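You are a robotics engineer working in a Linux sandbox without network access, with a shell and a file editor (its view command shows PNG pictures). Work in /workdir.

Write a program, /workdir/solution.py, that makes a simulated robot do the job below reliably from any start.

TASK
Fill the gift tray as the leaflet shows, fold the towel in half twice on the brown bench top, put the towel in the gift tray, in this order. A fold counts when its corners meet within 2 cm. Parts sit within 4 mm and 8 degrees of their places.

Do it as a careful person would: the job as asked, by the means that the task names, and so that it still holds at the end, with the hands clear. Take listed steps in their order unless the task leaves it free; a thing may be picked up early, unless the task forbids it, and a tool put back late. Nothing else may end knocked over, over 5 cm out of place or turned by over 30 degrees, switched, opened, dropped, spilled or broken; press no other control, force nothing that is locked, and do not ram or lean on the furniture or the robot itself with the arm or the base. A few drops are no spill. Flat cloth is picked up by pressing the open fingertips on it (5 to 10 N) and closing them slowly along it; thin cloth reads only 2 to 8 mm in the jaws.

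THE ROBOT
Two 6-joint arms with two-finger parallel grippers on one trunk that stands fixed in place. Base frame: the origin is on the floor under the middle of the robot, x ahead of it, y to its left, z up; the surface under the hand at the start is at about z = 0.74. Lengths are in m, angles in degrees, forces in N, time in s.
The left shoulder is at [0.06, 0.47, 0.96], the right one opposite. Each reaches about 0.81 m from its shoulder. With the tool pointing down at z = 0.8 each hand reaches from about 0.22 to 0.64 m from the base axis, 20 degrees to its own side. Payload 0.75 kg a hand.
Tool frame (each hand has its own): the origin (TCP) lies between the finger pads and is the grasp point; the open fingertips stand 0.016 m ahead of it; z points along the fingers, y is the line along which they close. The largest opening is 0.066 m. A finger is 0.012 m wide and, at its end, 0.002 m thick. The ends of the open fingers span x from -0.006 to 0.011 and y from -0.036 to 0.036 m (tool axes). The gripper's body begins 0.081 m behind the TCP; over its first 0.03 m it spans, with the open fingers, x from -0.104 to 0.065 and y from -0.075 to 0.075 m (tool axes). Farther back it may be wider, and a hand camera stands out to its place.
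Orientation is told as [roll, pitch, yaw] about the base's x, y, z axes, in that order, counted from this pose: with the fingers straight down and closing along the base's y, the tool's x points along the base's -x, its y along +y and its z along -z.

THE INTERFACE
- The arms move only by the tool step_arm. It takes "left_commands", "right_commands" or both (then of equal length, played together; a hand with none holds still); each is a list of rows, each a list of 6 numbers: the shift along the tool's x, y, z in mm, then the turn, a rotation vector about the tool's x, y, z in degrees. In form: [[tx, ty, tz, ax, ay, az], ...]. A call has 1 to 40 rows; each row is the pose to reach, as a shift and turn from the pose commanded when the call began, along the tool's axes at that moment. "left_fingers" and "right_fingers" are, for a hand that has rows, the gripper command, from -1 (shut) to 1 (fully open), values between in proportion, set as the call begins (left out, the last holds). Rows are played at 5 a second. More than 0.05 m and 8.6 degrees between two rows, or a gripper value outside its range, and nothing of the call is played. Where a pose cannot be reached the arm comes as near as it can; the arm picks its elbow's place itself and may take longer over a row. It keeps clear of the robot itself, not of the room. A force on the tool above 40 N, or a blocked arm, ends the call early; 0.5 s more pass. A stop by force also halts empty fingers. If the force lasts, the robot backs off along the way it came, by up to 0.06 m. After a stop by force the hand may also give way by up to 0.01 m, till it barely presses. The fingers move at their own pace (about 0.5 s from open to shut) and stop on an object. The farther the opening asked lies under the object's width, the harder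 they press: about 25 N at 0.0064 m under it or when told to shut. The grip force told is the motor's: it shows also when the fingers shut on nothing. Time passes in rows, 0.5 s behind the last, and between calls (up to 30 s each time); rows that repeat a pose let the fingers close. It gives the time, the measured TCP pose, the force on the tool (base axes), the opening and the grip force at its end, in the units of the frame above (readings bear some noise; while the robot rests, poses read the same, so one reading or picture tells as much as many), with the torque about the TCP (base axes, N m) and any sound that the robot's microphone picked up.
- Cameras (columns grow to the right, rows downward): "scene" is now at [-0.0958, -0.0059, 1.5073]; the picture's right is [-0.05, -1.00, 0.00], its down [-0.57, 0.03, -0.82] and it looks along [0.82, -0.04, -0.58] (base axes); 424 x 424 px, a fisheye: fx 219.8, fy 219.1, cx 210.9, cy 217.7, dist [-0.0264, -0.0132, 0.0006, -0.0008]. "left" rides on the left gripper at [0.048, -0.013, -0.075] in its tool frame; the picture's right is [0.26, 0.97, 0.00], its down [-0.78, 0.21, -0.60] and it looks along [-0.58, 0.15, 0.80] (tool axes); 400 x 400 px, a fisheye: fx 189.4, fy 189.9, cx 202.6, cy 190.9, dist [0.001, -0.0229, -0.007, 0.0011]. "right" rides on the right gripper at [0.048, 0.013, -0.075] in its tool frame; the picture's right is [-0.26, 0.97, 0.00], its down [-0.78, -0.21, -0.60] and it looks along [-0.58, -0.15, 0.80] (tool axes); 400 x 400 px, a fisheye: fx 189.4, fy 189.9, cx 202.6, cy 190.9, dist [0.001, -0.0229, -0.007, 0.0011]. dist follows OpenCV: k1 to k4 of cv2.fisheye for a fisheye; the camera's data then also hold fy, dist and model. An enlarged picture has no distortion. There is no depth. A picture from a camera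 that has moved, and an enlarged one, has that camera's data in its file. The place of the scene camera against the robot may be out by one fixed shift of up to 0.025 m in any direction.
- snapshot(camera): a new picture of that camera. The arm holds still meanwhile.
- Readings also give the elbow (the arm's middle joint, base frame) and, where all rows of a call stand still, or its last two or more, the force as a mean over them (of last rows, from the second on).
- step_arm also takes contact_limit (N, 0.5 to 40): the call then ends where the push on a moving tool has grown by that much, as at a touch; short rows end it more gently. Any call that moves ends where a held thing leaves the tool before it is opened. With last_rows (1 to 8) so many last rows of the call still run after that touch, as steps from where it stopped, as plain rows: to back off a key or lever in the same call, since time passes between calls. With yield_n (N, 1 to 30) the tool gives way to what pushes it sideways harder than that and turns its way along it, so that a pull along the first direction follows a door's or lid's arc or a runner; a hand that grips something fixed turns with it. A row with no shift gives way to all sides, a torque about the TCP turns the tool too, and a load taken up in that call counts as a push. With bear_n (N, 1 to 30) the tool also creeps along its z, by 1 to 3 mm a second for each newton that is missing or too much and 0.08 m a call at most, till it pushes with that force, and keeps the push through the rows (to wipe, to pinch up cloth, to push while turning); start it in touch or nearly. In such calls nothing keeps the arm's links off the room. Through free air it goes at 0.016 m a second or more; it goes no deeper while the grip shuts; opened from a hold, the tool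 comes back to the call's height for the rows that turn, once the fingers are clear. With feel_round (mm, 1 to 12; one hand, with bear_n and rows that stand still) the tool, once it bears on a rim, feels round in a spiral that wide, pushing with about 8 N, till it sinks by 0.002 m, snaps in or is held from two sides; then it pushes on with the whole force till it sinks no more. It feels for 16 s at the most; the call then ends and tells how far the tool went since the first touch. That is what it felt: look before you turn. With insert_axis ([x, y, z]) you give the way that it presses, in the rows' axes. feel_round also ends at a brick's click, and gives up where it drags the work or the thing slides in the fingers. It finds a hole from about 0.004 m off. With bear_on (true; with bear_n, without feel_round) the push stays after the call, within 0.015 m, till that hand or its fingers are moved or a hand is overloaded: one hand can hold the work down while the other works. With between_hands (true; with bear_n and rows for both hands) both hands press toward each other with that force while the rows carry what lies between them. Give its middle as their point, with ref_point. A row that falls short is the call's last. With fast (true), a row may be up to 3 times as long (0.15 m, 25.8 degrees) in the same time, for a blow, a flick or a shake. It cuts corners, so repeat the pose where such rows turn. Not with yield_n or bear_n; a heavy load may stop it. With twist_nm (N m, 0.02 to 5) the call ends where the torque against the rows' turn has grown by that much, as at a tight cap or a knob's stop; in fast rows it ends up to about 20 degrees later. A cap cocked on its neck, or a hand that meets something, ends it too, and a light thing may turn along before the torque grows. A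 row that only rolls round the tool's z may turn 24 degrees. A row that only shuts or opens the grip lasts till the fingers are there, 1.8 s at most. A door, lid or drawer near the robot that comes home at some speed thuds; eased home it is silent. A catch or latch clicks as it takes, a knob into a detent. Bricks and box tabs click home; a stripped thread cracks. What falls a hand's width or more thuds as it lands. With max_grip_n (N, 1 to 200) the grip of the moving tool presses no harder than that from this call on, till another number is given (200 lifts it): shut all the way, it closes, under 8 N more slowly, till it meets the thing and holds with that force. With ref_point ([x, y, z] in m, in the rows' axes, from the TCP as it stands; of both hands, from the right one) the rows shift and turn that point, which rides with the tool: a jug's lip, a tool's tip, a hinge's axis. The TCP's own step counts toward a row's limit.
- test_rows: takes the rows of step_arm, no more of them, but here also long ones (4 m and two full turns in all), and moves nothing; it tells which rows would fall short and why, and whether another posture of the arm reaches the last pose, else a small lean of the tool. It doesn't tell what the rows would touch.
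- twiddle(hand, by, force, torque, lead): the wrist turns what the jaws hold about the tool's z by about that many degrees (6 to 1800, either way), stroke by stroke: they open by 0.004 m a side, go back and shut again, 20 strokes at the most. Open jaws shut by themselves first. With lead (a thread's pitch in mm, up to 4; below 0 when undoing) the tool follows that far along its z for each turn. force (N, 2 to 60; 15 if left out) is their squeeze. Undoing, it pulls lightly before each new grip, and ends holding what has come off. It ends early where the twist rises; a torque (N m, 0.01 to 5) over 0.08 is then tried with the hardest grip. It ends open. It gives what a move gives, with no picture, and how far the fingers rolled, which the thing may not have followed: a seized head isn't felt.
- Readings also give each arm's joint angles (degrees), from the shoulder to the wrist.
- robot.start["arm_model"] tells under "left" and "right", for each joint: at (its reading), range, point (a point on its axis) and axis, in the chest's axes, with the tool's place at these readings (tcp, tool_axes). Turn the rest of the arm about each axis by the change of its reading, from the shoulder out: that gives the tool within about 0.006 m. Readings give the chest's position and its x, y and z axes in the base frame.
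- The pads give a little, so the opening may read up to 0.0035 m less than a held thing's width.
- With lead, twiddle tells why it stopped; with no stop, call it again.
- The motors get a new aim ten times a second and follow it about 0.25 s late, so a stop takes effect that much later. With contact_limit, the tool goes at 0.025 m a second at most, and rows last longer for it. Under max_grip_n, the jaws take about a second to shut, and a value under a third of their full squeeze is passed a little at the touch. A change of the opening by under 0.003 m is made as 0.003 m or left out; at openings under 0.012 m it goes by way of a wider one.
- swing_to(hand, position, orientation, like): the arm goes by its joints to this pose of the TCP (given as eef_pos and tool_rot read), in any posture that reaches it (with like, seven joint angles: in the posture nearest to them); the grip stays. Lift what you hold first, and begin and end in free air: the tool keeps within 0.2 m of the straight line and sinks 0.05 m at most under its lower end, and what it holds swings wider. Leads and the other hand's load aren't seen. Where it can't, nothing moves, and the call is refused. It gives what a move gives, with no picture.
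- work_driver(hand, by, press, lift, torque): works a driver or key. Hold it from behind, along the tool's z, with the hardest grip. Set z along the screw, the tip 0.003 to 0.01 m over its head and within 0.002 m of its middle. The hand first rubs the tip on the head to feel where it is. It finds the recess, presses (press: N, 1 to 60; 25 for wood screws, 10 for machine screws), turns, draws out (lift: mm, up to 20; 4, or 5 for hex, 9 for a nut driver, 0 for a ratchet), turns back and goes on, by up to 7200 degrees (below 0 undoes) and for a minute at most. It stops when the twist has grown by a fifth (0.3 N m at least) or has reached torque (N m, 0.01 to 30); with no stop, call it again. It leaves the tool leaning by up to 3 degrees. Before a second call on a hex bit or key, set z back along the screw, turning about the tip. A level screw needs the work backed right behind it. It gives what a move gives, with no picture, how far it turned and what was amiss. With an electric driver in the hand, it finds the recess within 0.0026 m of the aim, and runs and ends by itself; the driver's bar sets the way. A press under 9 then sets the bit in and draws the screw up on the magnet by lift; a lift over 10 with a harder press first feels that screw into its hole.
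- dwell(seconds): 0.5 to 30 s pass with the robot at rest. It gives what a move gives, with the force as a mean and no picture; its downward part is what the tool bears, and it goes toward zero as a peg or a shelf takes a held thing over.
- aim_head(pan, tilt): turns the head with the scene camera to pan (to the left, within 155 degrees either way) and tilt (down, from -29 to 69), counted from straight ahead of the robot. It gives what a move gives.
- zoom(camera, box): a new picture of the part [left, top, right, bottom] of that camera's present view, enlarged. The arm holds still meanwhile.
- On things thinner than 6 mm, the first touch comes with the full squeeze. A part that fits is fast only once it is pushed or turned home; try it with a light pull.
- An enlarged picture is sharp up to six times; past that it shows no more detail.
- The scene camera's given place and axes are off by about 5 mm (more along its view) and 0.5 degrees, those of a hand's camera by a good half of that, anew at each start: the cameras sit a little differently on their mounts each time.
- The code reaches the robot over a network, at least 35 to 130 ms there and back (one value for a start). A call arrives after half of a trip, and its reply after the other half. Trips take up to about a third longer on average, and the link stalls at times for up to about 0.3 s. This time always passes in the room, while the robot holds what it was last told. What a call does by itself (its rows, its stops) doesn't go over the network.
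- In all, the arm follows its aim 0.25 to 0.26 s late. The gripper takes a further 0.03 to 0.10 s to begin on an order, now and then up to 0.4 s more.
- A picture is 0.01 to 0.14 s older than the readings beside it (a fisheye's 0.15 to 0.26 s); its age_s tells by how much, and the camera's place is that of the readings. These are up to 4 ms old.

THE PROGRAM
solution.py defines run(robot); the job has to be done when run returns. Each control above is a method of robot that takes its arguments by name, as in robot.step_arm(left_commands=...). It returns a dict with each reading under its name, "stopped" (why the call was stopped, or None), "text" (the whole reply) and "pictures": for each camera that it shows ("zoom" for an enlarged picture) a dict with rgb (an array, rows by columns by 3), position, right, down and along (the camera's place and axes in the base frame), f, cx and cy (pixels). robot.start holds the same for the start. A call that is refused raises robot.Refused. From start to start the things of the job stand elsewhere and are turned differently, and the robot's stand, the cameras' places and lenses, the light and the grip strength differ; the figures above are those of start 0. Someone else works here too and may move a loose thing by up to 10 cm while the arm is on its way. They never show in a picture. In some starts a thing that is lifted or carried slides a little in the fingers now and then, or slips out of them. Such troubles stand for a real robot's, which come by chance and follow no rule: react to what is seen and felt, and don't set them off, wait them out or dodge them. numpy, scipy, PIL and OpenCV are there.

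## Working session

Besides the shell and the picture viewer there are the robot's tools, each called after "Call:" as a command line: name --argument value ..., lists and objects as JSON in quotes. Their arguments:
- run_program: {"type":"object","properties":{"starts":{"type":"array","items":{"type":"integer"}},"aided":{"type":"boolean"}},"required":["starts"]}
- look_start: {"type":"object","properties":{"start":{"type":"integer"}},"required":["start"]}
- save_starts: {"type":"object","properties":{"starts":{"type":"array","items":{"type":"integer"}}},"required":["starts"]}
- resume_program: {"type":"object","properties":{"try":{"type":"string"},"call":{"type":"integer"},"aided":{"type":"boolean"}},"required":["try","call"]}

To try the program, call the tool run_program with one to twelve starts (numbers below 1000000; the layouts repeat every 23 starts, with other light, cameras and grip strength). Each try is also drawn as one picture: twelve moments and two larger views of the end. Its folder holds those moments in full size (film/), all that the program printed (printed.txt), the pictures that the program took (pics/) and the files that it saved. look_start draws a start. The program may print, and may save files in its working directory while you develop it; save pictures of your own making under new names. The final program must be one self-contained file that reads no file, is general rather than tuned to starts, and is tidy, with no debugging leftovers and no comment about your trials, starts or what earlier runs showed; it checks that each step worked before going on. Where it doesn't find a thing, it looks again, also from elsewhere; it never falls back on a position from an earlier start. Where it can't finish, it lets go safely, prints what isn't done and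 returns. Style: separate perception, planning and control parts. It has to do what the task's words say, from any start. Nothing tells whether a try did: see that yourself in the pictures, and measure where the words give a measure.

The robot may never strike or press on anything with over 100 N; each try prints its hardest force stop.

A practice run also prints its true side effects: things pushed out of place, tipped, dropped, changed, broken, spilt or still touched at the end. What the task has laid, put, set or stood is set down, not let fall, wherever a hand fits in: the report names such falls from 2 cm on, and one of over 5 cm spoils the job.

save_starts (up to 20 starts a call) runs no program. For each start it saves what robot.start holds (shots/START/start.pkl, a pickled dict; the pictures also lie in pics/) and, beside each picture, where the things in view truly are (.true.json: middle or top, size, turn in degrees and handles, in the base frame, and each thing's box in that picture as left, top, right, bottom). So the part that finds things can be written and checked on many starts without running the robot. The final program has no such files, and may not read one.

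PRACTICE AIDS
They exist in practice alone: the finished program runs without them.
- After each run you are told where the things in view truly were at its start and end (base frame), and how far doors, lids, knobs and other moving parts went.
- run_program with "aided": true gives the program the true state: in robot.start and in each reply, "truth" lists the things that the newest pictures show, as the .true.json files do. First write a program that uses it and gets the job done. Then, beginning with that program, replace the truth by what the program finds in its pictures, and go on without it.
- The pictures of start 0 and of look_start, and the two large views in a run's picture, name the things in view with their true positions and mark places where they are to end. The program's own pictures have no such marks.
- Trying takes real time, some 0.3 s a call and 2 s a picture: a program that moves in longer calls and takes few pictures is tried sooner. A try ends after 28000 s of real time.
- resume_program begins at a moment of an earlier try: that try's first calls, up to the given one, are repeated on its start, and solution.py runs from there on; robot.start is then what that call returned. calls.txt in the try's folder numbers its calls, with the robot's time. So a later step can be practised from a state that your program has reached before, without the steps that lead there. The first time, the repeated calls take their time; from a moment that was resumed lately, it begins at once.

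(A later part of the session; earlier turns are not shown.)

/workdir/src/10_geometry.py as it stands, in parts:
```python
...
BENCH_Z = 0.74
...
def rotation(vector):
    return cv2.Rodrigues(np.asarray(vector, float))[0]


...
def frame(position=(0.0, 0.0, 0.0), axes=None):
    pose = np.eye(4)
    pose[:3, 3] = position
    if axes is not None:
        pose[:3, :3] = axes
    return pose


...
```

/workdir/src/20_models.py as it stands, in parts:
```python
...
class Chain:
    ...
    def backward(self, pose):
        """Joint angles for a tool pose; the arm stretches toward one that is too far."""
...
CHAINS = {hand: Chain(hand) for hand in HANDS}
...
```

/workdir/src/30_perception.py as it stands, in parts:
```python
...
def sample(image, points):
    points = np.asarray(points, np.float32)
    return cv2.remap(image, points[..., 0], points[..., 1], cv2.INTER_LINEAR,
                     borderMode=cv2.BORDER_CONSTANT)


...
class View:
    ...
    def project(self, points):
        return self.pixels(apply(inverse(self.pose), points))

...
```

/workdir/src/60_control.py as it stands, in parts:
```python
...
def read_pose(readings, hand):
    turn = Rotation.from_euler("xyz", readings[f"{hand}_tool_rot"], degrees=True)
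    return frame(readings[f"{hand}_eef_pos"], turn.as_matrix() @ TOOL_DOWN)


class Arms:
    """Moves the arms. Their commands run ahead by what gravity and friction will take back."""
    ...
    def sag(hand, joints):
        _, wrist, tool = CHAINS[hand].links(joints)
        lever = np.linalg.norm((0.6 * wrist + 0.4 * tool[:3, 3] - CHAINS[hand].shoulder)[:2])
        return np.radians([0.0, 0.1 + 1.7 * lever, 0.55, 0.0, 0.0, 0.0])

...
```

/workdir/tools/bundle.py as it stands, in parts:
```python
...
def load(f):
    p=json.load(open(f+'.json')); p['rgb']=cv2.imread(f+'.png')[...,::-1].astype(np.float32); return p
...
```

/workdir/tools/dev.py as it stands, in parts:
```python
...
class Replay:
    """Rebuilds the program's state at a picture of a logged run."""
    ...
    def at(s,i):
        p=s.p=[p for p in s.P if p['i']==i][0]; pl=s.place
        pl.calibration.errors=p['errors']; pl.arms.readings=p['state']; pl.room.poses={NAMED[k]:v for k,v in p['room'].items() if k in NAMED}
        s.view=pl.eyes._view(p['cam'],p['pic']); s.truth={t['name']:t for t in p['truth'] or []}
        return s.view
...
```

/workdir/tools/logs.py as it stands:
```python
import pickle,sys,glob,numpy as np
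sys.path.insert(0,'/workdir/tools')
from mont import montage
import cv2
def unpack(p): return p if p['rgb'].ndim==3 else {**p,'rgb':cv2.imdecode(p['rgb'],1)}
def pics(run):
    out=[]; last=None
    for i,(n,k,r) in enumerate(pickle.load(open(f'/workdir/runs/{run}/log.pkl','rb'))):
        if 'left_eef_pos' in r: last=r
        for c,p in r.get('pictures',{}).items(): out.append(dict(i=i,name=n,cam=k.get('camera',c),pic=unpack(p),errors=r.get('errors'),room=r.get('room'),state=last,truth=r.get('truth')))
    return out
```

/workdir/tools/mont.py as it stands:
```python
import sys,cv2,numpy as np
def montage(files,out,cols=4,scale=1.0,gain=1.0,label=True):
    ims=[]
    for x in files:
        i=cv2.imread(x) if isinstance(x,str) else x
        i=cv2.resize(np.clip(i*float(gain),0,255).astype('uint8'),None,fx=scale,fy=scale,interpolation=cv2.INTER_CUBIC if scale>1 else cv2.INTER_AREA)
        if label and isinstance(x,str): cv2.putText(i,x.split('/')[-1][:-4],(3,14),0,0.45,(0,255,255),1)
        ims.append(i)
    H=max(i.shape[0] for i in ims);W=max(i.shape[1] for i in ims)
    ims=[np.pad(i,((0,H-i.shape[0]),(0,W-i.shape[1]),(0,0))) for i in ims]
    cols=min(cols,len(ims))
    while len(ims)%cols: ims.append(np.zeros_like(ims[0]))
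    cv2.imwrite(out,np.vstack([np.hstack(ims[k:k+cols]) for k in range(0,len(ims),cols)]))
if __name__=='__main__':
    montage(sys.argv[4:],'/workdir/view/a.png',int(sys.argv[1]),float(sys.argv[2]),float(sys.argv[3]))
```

View /workdir/view/a.png

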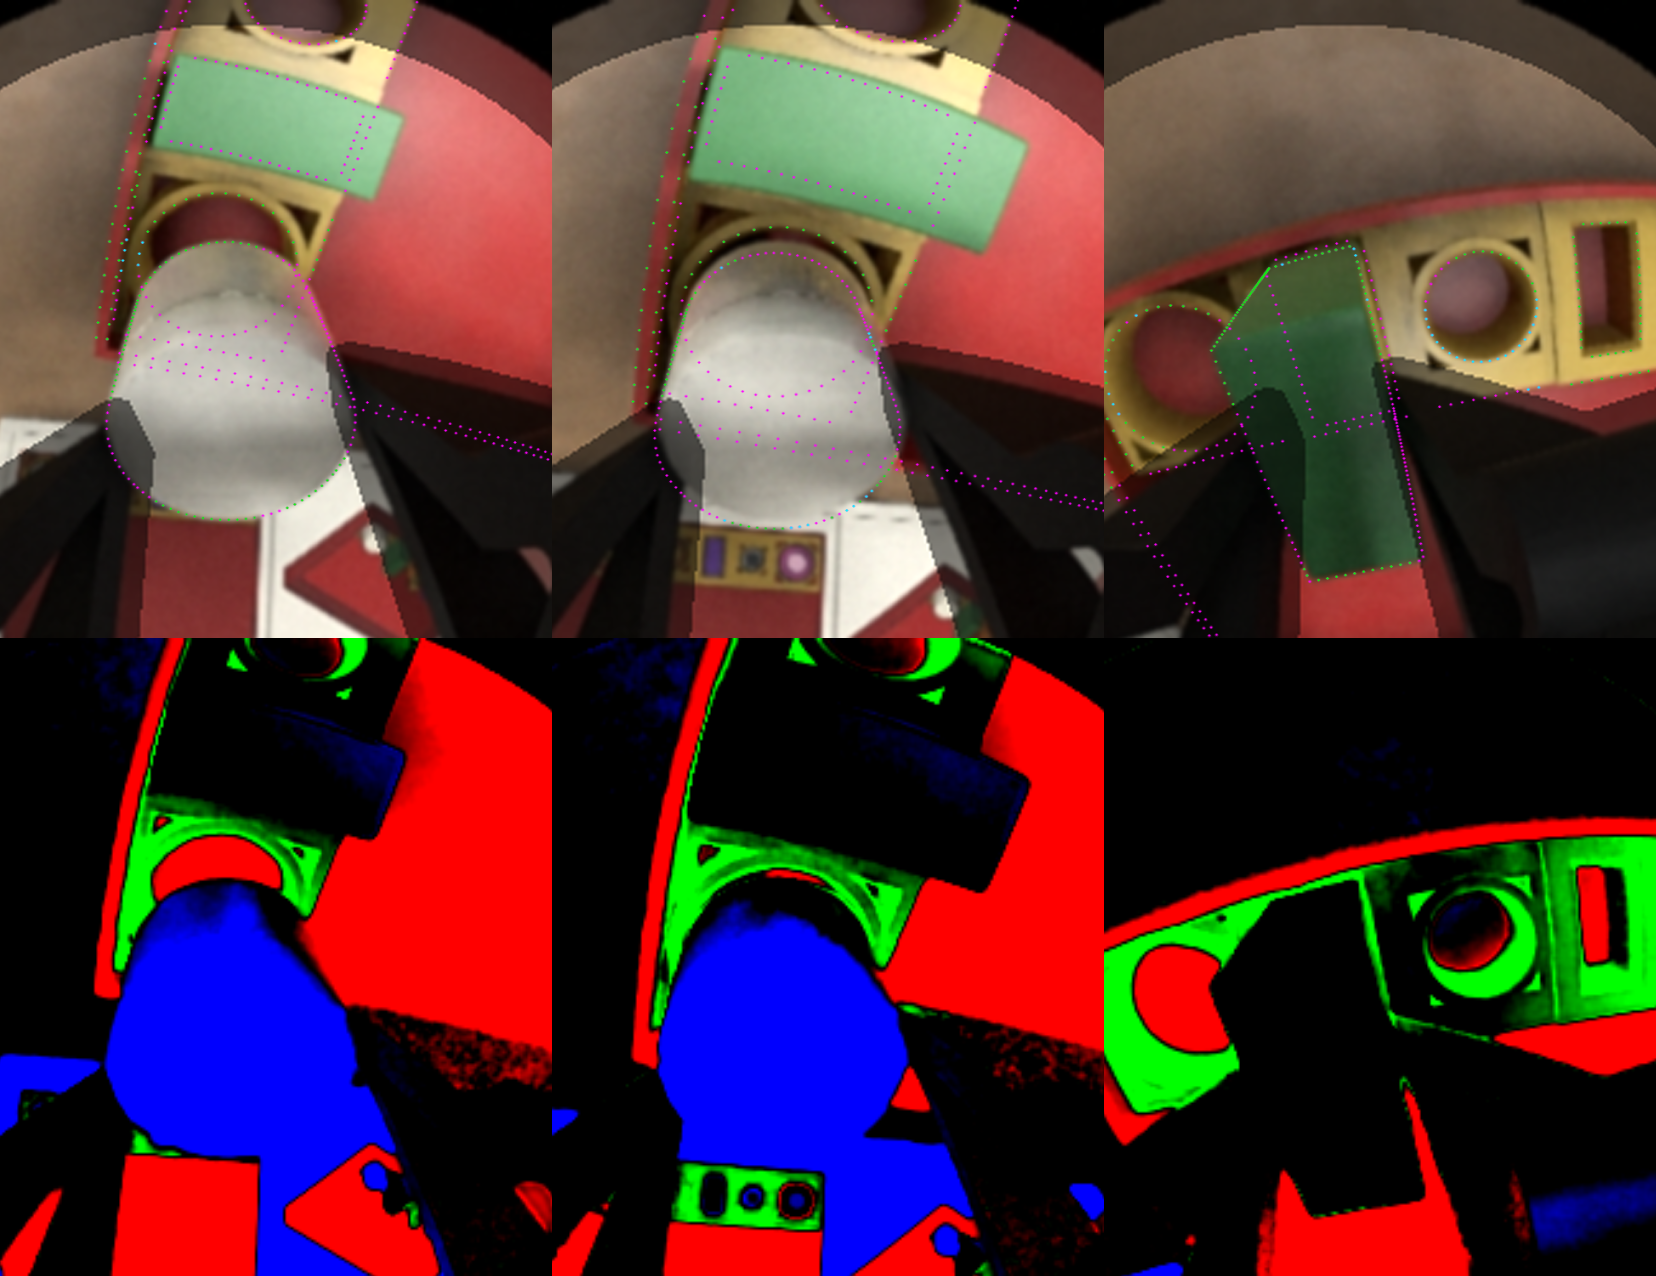

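```bash
cd /workdir && cat > tools/lag.py <<'E'
exec(open('/workdir/tools/dev.py').read())
run,h,a,b=sys.argv[1],sys.argv[2],int(sys.argv[3]),int(sys.argv[4])
L=pickle.load(open(f'/workdir/runs/{run}/log.pkl','rb')); C=CHAINS[h]
cmd=read_pose(L[0][2],h); qp=C.backward(cmd)
for i,(n,k,r) in enumerate(L):
    if n=='step_arm' and h+'_commands' in k:
        rows=[cmd@frame(np.array(x[:3])/1000,rotation(np.radians(x[3:]))) for x in k[h+'_commands']]; q0=C.backward(cmd); cmd=rows[-1]
    elif h+'_eef_pos' not in r: continue
    else: rows=[]
    q=C.backward(read_pose(r,h)); qc=C.backward(cmd)
    if a<=i<=b: print(i,n[:4],len(rows),'%.1f'%r['time_s'],'q',np.degrees(q).round(0),'dq',np.degrees(q-qp),'lag',np.degrees(qc-q+Arms.sag(h,q)),r[h+'_force'])
    qp=q
E
python3 tools/lag.py 008_start2 right 33 82
```

```text
33 step 40 90.0 q [ 54.  32.  86.   5.  62. -28.] dq [ 90.3   49.52 -21.69  -0.04 -27.02   6.24] lag [ 0.04  1.4   0.86  0.14 -0.13  0.31] [2.4, 3.1, 4.3]
35 step 5 91.8 q [ 54.  36.  87.   4.  56. -29.] dq [-0.31  4.81  1.34 -0.35 -5.93 -0.81] lag [-0.03  1.17  1.19 -0.07 -0.24 -0.13] [2.2, 3.2, 4.5]
36 step 4 93.2 q [ 54.  36.  88.   5.  56. -30.] dq [ 0.24 -0.05  0.48  0.38 -0.12 -0.69] lag [ 0.22  1.02  0.95  0.13 -0.19  0.12] [4.1, 5.0, 2.0]
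37 step 4 94.7 q [ 54.  36.  88.   4.  56. -29.] dq [ 0.01 -0.06 -0.04 -0.59 -0.09  0.95] lag [-0.1   0.93  0.77  0.13 -0.04 -0.19] [-1.2, -0.5, 0.7]
38 step 4 96.1 q [ 54.  36.  87.   5.  56. -30.] dq [-0.12 -0.41 -0.31  0.59  0.25 -1.04] lag [-0.02  1.25  0.88  0.31 -0.14 -0.23] [3.0, 5.8, 1.9]
39 step 5 97.9 q [ 54.  36.  87.   5.  56. -30.] dq [ 0.   -0.02  0.05  0.05  0.11 -0.02] lag [-0.02  1.28  0.84  0.26 -0.26 -0.21] [2.5, 2.9, 1.8]
40 step 5 99.6 q [ 54.  32.  85.   4.  63. -29.] dq [ 0.17 -3.68 -1.93 -0.31  6.49  0.45] lag [ 0.16 -0.19  0.17 -0.01 -0.12  0.07] [-0.9, 0.3, -8.1]
41 step 20 104.2 q [ 10.  28.  88.   5.  63. -78.] dq [-43.77  -4.23   2.44   0.62   0.51 -48.83] lag [ 0.15  1.28  0.56 -0.67  0.02  0.11] [1.5, 0.0, 3.7]
43 step 4 105.9 q [ 11.  29.  88.   4.  64. -79.] dq [ 0.45  0.76 -0.27 -0.58  0.39 -0.62] lag [ 0.3   1.26  0.55 -1.01  0.08  0.63] [2.1, 0.4, 3.4]
44 step 4 107.3 q [ 11.  31.  89.   4.  60. -78.] dq [ 0.01  2.13  1.13  0.02 -3.32  0.98] lag [-0.15  1.24  0.79 -0.71 -0.09  0.59] [1.6, 1.1, 3.5]
45 step 4 108.8 q [ 11.  31.  89.   4.  60. -78.] dq [-0.25  0.15  0.31  0.04 -0.33 -0.5 ] lag [-0.04  1.2   0.73 -0.76 -0.05  0.27] [3.2, 0.6, 4.3]
46 step 4 110.2 q [ 11.  31.  89.   4.  60. -78.] dq [ 0.17  0.09 -0.08 -0.22  0.03  0.18] lag [ 0.19  1.09  0.74 -0.91 -0.03  0.52] [4.0, 0.1, 3.5]
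47 step 4 111.7 q [ 11.  31.  89.   5.  60. -78.] dq [-0.06 -0.01 -0.18  0.44  0.12 -0.37] lag [-0.08  0.97  0.93 -0.8  -0.13  0.4 ] [1.9, 0.0, 3.1]
49 step 4 113.3 q [ 11.  31.  89.   4.  60. -79.] dq [-0.01 -0.12  0.29 -0.42  0.04 -0.2 ] lag [ 0.26  0.77  1.02 -1.18 -0.23  0.47] [4.7, 0.2, 2.4]
50 step 4 114.7 q [ 11.  31.  89.   4.  60. -78.] dq [ 0.16 -0.24  0.19 -0.3  -0.23  0.51] lag [ 0.16  0.8   0.93 -0.89 -0.12  0.41] [5.0, 0.7, 1.8]
52 step 5 116.5 q [ 11.  32.  90.   5.  58. -79.] dq [-0.22  1.05  0.6   0.71 -1.91 -1.3 ] lag [-0.06  1.05  1.1  -0.77 -0.37  0.14] [2.1, 1.1, 5.0]
53 step 6 118.4 q [ 11.  33.  91.   5.  56. -79.] dq [ 0.04  1.41  0.72  0.07 -2.34  0.06] lag [ 0.16  1.23  0.93 -1.22 -0.17  0.47] [2.9, 0.3, 4.5]
54 step 4 120.0 q [ 11.  33.  91.   5.  56. -79.] dq [ 0.01 -0.01  0.13 -0.01 -0.21 -0.19] lag [ 0.15  1.24  0.8  -1.21  0.04  0.66] [2.0, 0.8, 4.7]
55 step 5 121.7 q [ 11.  29.  89.   5.  62. -79.] dq [ 0.05 -3.84 -1.76 -0.14  6.16  0.61] lag [-0.04 -0.33 -0.13 -0.75  0.14  0.02] [0.8, 0.0, -7.0]
58 step 20 127.6 q [50. 37. 78.  3. 54.  7.] dq [ 39.31   7.38 -10.59  -1.45  -7.93  85.92] lag [ 0.01  1.86  0.44  0.13 -0.01 -0.17] [0.9, 2.5, 5.0]
60 step 4 129.2 q [49. 38. 77.  3. 55.  7.] dq [-0.6   1.63 -1.44  0.3   0.65  0.28] lag [-0.    1.79  0.38 -0.13  0.19  0.14] [1.5, 2.0, 4.5]
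61 step 4 130.7 q [50. 38. 76.  3. 55.  7.] dq [ 0.55  0.11 -0.45 -0.79  0.58 -0.36] lag [-0.01  1.61  0.76  0.06 -0.18  0.02] [1.6, 2.1, 5.0]
62 step 5 132.3 q [49. 42. 78.  4. 50.  7.] dq [-0.5   3.99  1.51  1.03 -5.16  0.45] lag [-0.06  1.27  1.03 -0.15 -0.6   0.38] [1.3, -0.1, 4.1]
63 step 4 133.8 q [50. 42. 79.  3. 49.  7.] dq [ 0.31 -0.04  0.61 -0.96 -1.02 -0.12] lag [ 0.12  0.99  0.63 -0.14  0.03  0.1 ] [5.5, 6.2, 0.7]
64 step 5 135.4 q [50. 42. 78.  3. 50.  8.] dq [-0.07 -0.5  -0.36  0.53  0.83  0.71] lag [-0.19  1.2   0.6   0.09 -0.17 -0.14] [5.3, 6.4, 1.7]
65 step 5 137.2 q [50. 42. 78.  4. 50.  8.] dq [-0.1  -0.02  0.09  0.31 -0.09 -0.4 ] lag [-0.09  1.22  0.51 -0.22 -0.08  0.26] [4.3, 5.3, 2.8]
66 step 4 138.7 q [50. 39. 77.  3. 55.  7.] dq [ 0.03 -3.3  -1.23 -0.6   4.87 -0.86] lag [ 0.14 -0.13 -0.52 -0.03  0.49 -0.03] [1.3, 1.4, -9.5]
67 step 21 143.6 q [  8.  33.  81.   9.  57. -23.] dq [-41.97  -5.66   3.66   6.59   2.   -29.81] lag [ 0.05  1.13  0.69 -0.85 -0.22  0.23] [3.4, 0.4, 3.8]
69 step 4 145.2 q [  8.  33.  82.   9.  55. -23.] dq [-0.02  0.39  1.22 -0.34 -1.63 -0.42] lag [-0.01  1.52  0.11 -0.77  0.29  0.39] [3.1, 0.0, 4.6]
70 step 4 146.6 q [  8.  36.  82.  10.  53. -24.] dq [-0.1   3.07  0.01  0.56 -1.8  -0.37] lag [ 0.02  0.96  0.76 -1.06 -0.75  0.57] [-6.6, -0.8, 2.6]
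71 step 4 148.1 q [  8.  36.  82.   9.  52. -23.] dq [ 0.31 -0.06  0.42 -0.52 -1.44  0.41] lag [ 0.05  0.6   0.97 -0.81 -0.46  0.31] [8.5, 0.8, 1.0]
72 step 4 149.5 q [  8.  36.  83.  10.  52. -24.] dq [-0.33 -0.48  0.54  0.42 -0.03 -0.3 ] lag [-0.14  0.69  0.63 -0.96 -0.14  0.34] [6.8, 0.9, 1.8]
73 step 4 151.0 q [  8.  36.  82.  10.  52. -24.] dq [ 0.16 -0.01 -0.5  -0.08  0.4  -0.12] lag [ 0.05  0.8   0.8  -1.02 -0.22  0.48] [2.2, 1.1, 3.1]
75 step 4 152.6 q [  8.  36.  82.   9.  53. -23.] dq [ 0.06  0.22 -0.57 -0.46  0.94  0.72] lag [ 0.04  1.02  0.87 -0.97 -0.21  0.36] [3.2, 0.2, 3.9]
76 step 4 154.1 q [  8.  36.  82.   9.  53. -24.] dq [-0.07  0.22 -0.14  0.16  0.33 -0.45] lag [-0.03  1.    1.07 -1.1  -0.52  0.7 ] [3.5, 0.3, 3.5]
77 step 4 155.5 q [  8.  36.  82.   9.  53. -23.] dq [ 0.1  -0.    0.26 -0.21 -0.39  0.79] lag [ 0.06  1.    1.02 -1.02 -0.44  0.26] [3.1, 0.9, 3.8]
79 step 4 157.1 q [  8.  36.  83.  10.  53. -24.] dq [-0.14 -0.01  1.13  0.61 -0.25 -0.89] lag [-0.25  0.6   0.59 -0.9  -0.23  0.22] [5.1, 0.9, 0.0]
80 step 5 158.8 q [  8.  36.  83.  10.  53. -24.] dq [-0.05 -0.4  -0.56  0.06  0.14 -0.02] lag [-0.21  0.61  0.73 -0.83 -0.16  0.18] [6.1, 0.5, 0.9]
81 step 4 160.2 q [  8.  36.  83.  10.  53. -24.] dq [ 0.13 -0.08  0.38  0.04 -0.16 -0.32] lag [-0.04  0.7   0.5  -0.79  0.07  0.46] [8.0, 0.7, 1.4]
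```

```bash
cd /workdir && cat > /tmp/a.py <<'E'
exec(open('/workdir/tools/dev.py').read())
ims=[]
for run,i in (('008_start2',30),('008_start3',33),('008_start3',33)):
    R=Replay(run); v=R.at(i)
    xs=np.arange(0.12,0.40,0.005); ys=np.arange(-0.45,0.45,0.01)
    G=np.array([[[x,y,BENCH_Z] for y in ys] for x in xs]); c=sample(v.rgb,v.project(G)); m=np.median(c,1)
    if len(ims)<2: print(run,[t['top'] for t in R.p['truth'] if 'bench' in t['name']]); print(np.c_[xs*100,m,m[:,0]/m[:,1],m[:,2]/m[:,1]][:40:2])
    G=np.array([[[x,y,BENCH_Z] for y in np.arange(0.85,-0.85,-0.003)] for x in np.arange(1.1,0.1,-0.003)]); ims.append(np.clip(sample(v.rgb,v.project(G))[...,::-1]*120,0,255).astype(np.uint8))
montage(ims[:2],'view/a.png',2,1.3)
E
python3 /tmp/a.py; grep -ho '"brown bench top"[^}]*' shots/*/pics/000_scene.true.json | sort | uniq -c
```

```text
008_start2 [[0.605, 0.02, 0.74]]
[[12.    0.62  0.64  0.67  0.96  1.04]
 [13.    0.61  0.64  0.67  0.95  1.04]
 [14.    0.62  0.65  0.67  0.95  1.04]
 [15.    0.61  0.64  0.67  0.95  1.04]
 [16.    0.62  0.65  0.67  0.95  1.04]
 [17.    0.62  0.64  0.67  0.96  1.04]
 [18.    0.61  0.64  0.67  0.96  1.05]
 [19.    0.61  0.64  0.67  0.95  1.04]
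 [20.    0.61  0.64  0.67  0.95  1.04]
 [21.    0.62  0.64  0.66  0.96  1.03]
 [22.    0.47  0.46  0.42  1.04  0.92]
 [23.    0.61  0.51  0.41  1.19  0.8 ]
 [24.    1.23  1.04  0.86  1.19  0.83]
 [25.    1.23  1.03  0.86  1.18  0.83]
 [26.    1.18  1.    0.82  1.19  0.83]
 [27.    1.18  1.    0.81  1.18  0.81]
 [28.    1.18  0.98  0.8   1.2   0.81]
 [29.    1.16  0.97  0.78  1.19  0.8 ]
 [30.    1.04  0.96  0.78  1.08  0.81]
 [31.    1.03  0.94  0.78  1.1   0.84]]
008_start3 [[0.655, 0.07, 0.74]]
[[12.    0.6   0.61  0.63  0.98  1.03]
 [13.    0.6   0.62  0.64  0.97  1.04]
 [14.    0.61  0.63  0.64  0.97  1.01]
 [15.    0.6   0.62  0.63  0.98  1.02]
 [16.    0.6   0.62  0.63  0.97  1.02]
 [17.    0.6   0.62  0.63  0.97  1.03]
 [18.    0.61  0.62  0.63  0.98  1.02]
 [19.    0.61  0.62  0.64  0.99  1.03]
 [20.    0.6   0.62  0.63  0.96  1.01]
 [21.    0.61  0.63  0.64  0.98  1.02]
 [22.    0.57  0.55  0.5   1.04  0.91]
 [23.    0.47  0.35  0.17  1.33  0.48]
 [24.    0.48  0.35  0.12  1.37  0.35]
 [25.    0.47  0.34  0.11  1.39  0.33]
 [26.    0.46  0.34  0.12  1.38  0.36]
 [27.    0.44  0.32  0.15  1.37  0.48]
 [28.    0.84  0.68  0.51  1.23  0.75]
 [29.    1.25  1.04  0.84  1.19  0.81]
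 [30.    1.27  1.05  0.84  1.2   0.8 ]
 [31.    1.27  1.05  0.83  1.21  0.79]]
      1 "brown bench top", "top": [0.555, 0.07, 0.74], "size": [1.23, 0.74], "yaw": -90.0
      1 "brown bench top", "top": [0.555, 0.12, 0.74], "size": [1.23, 0.74], "yaw": -90.0
      2 "brown bench top", "top": [0.605, -0.03, 0.74], "size": [1.23, 0.74], "yaw": -90.0
      2 "brown bench top", "top": [0.605, -0.08, 0.74], "size": [1.23, 0.74], "yaw": -90.0
     10 "brown bench top", "top": [0.605, 0.02, 0.74], "size": [1.23, 0.74], "yaw": -90.0
      2 "brown bench top", "top": [0.605, 0.12, 0.74], "size": [1.23, 0.74], "yaw": -90.0
      4 "brown bench top", "top": [0.655, 0.07, 0.74], "size": [1.23, 0.74], "yaw": -90.0
      1 "brown bench top", "top": [0.655, 0.12, 0.74], "size": [1.23, 0.74], "yaw": -90.0
```

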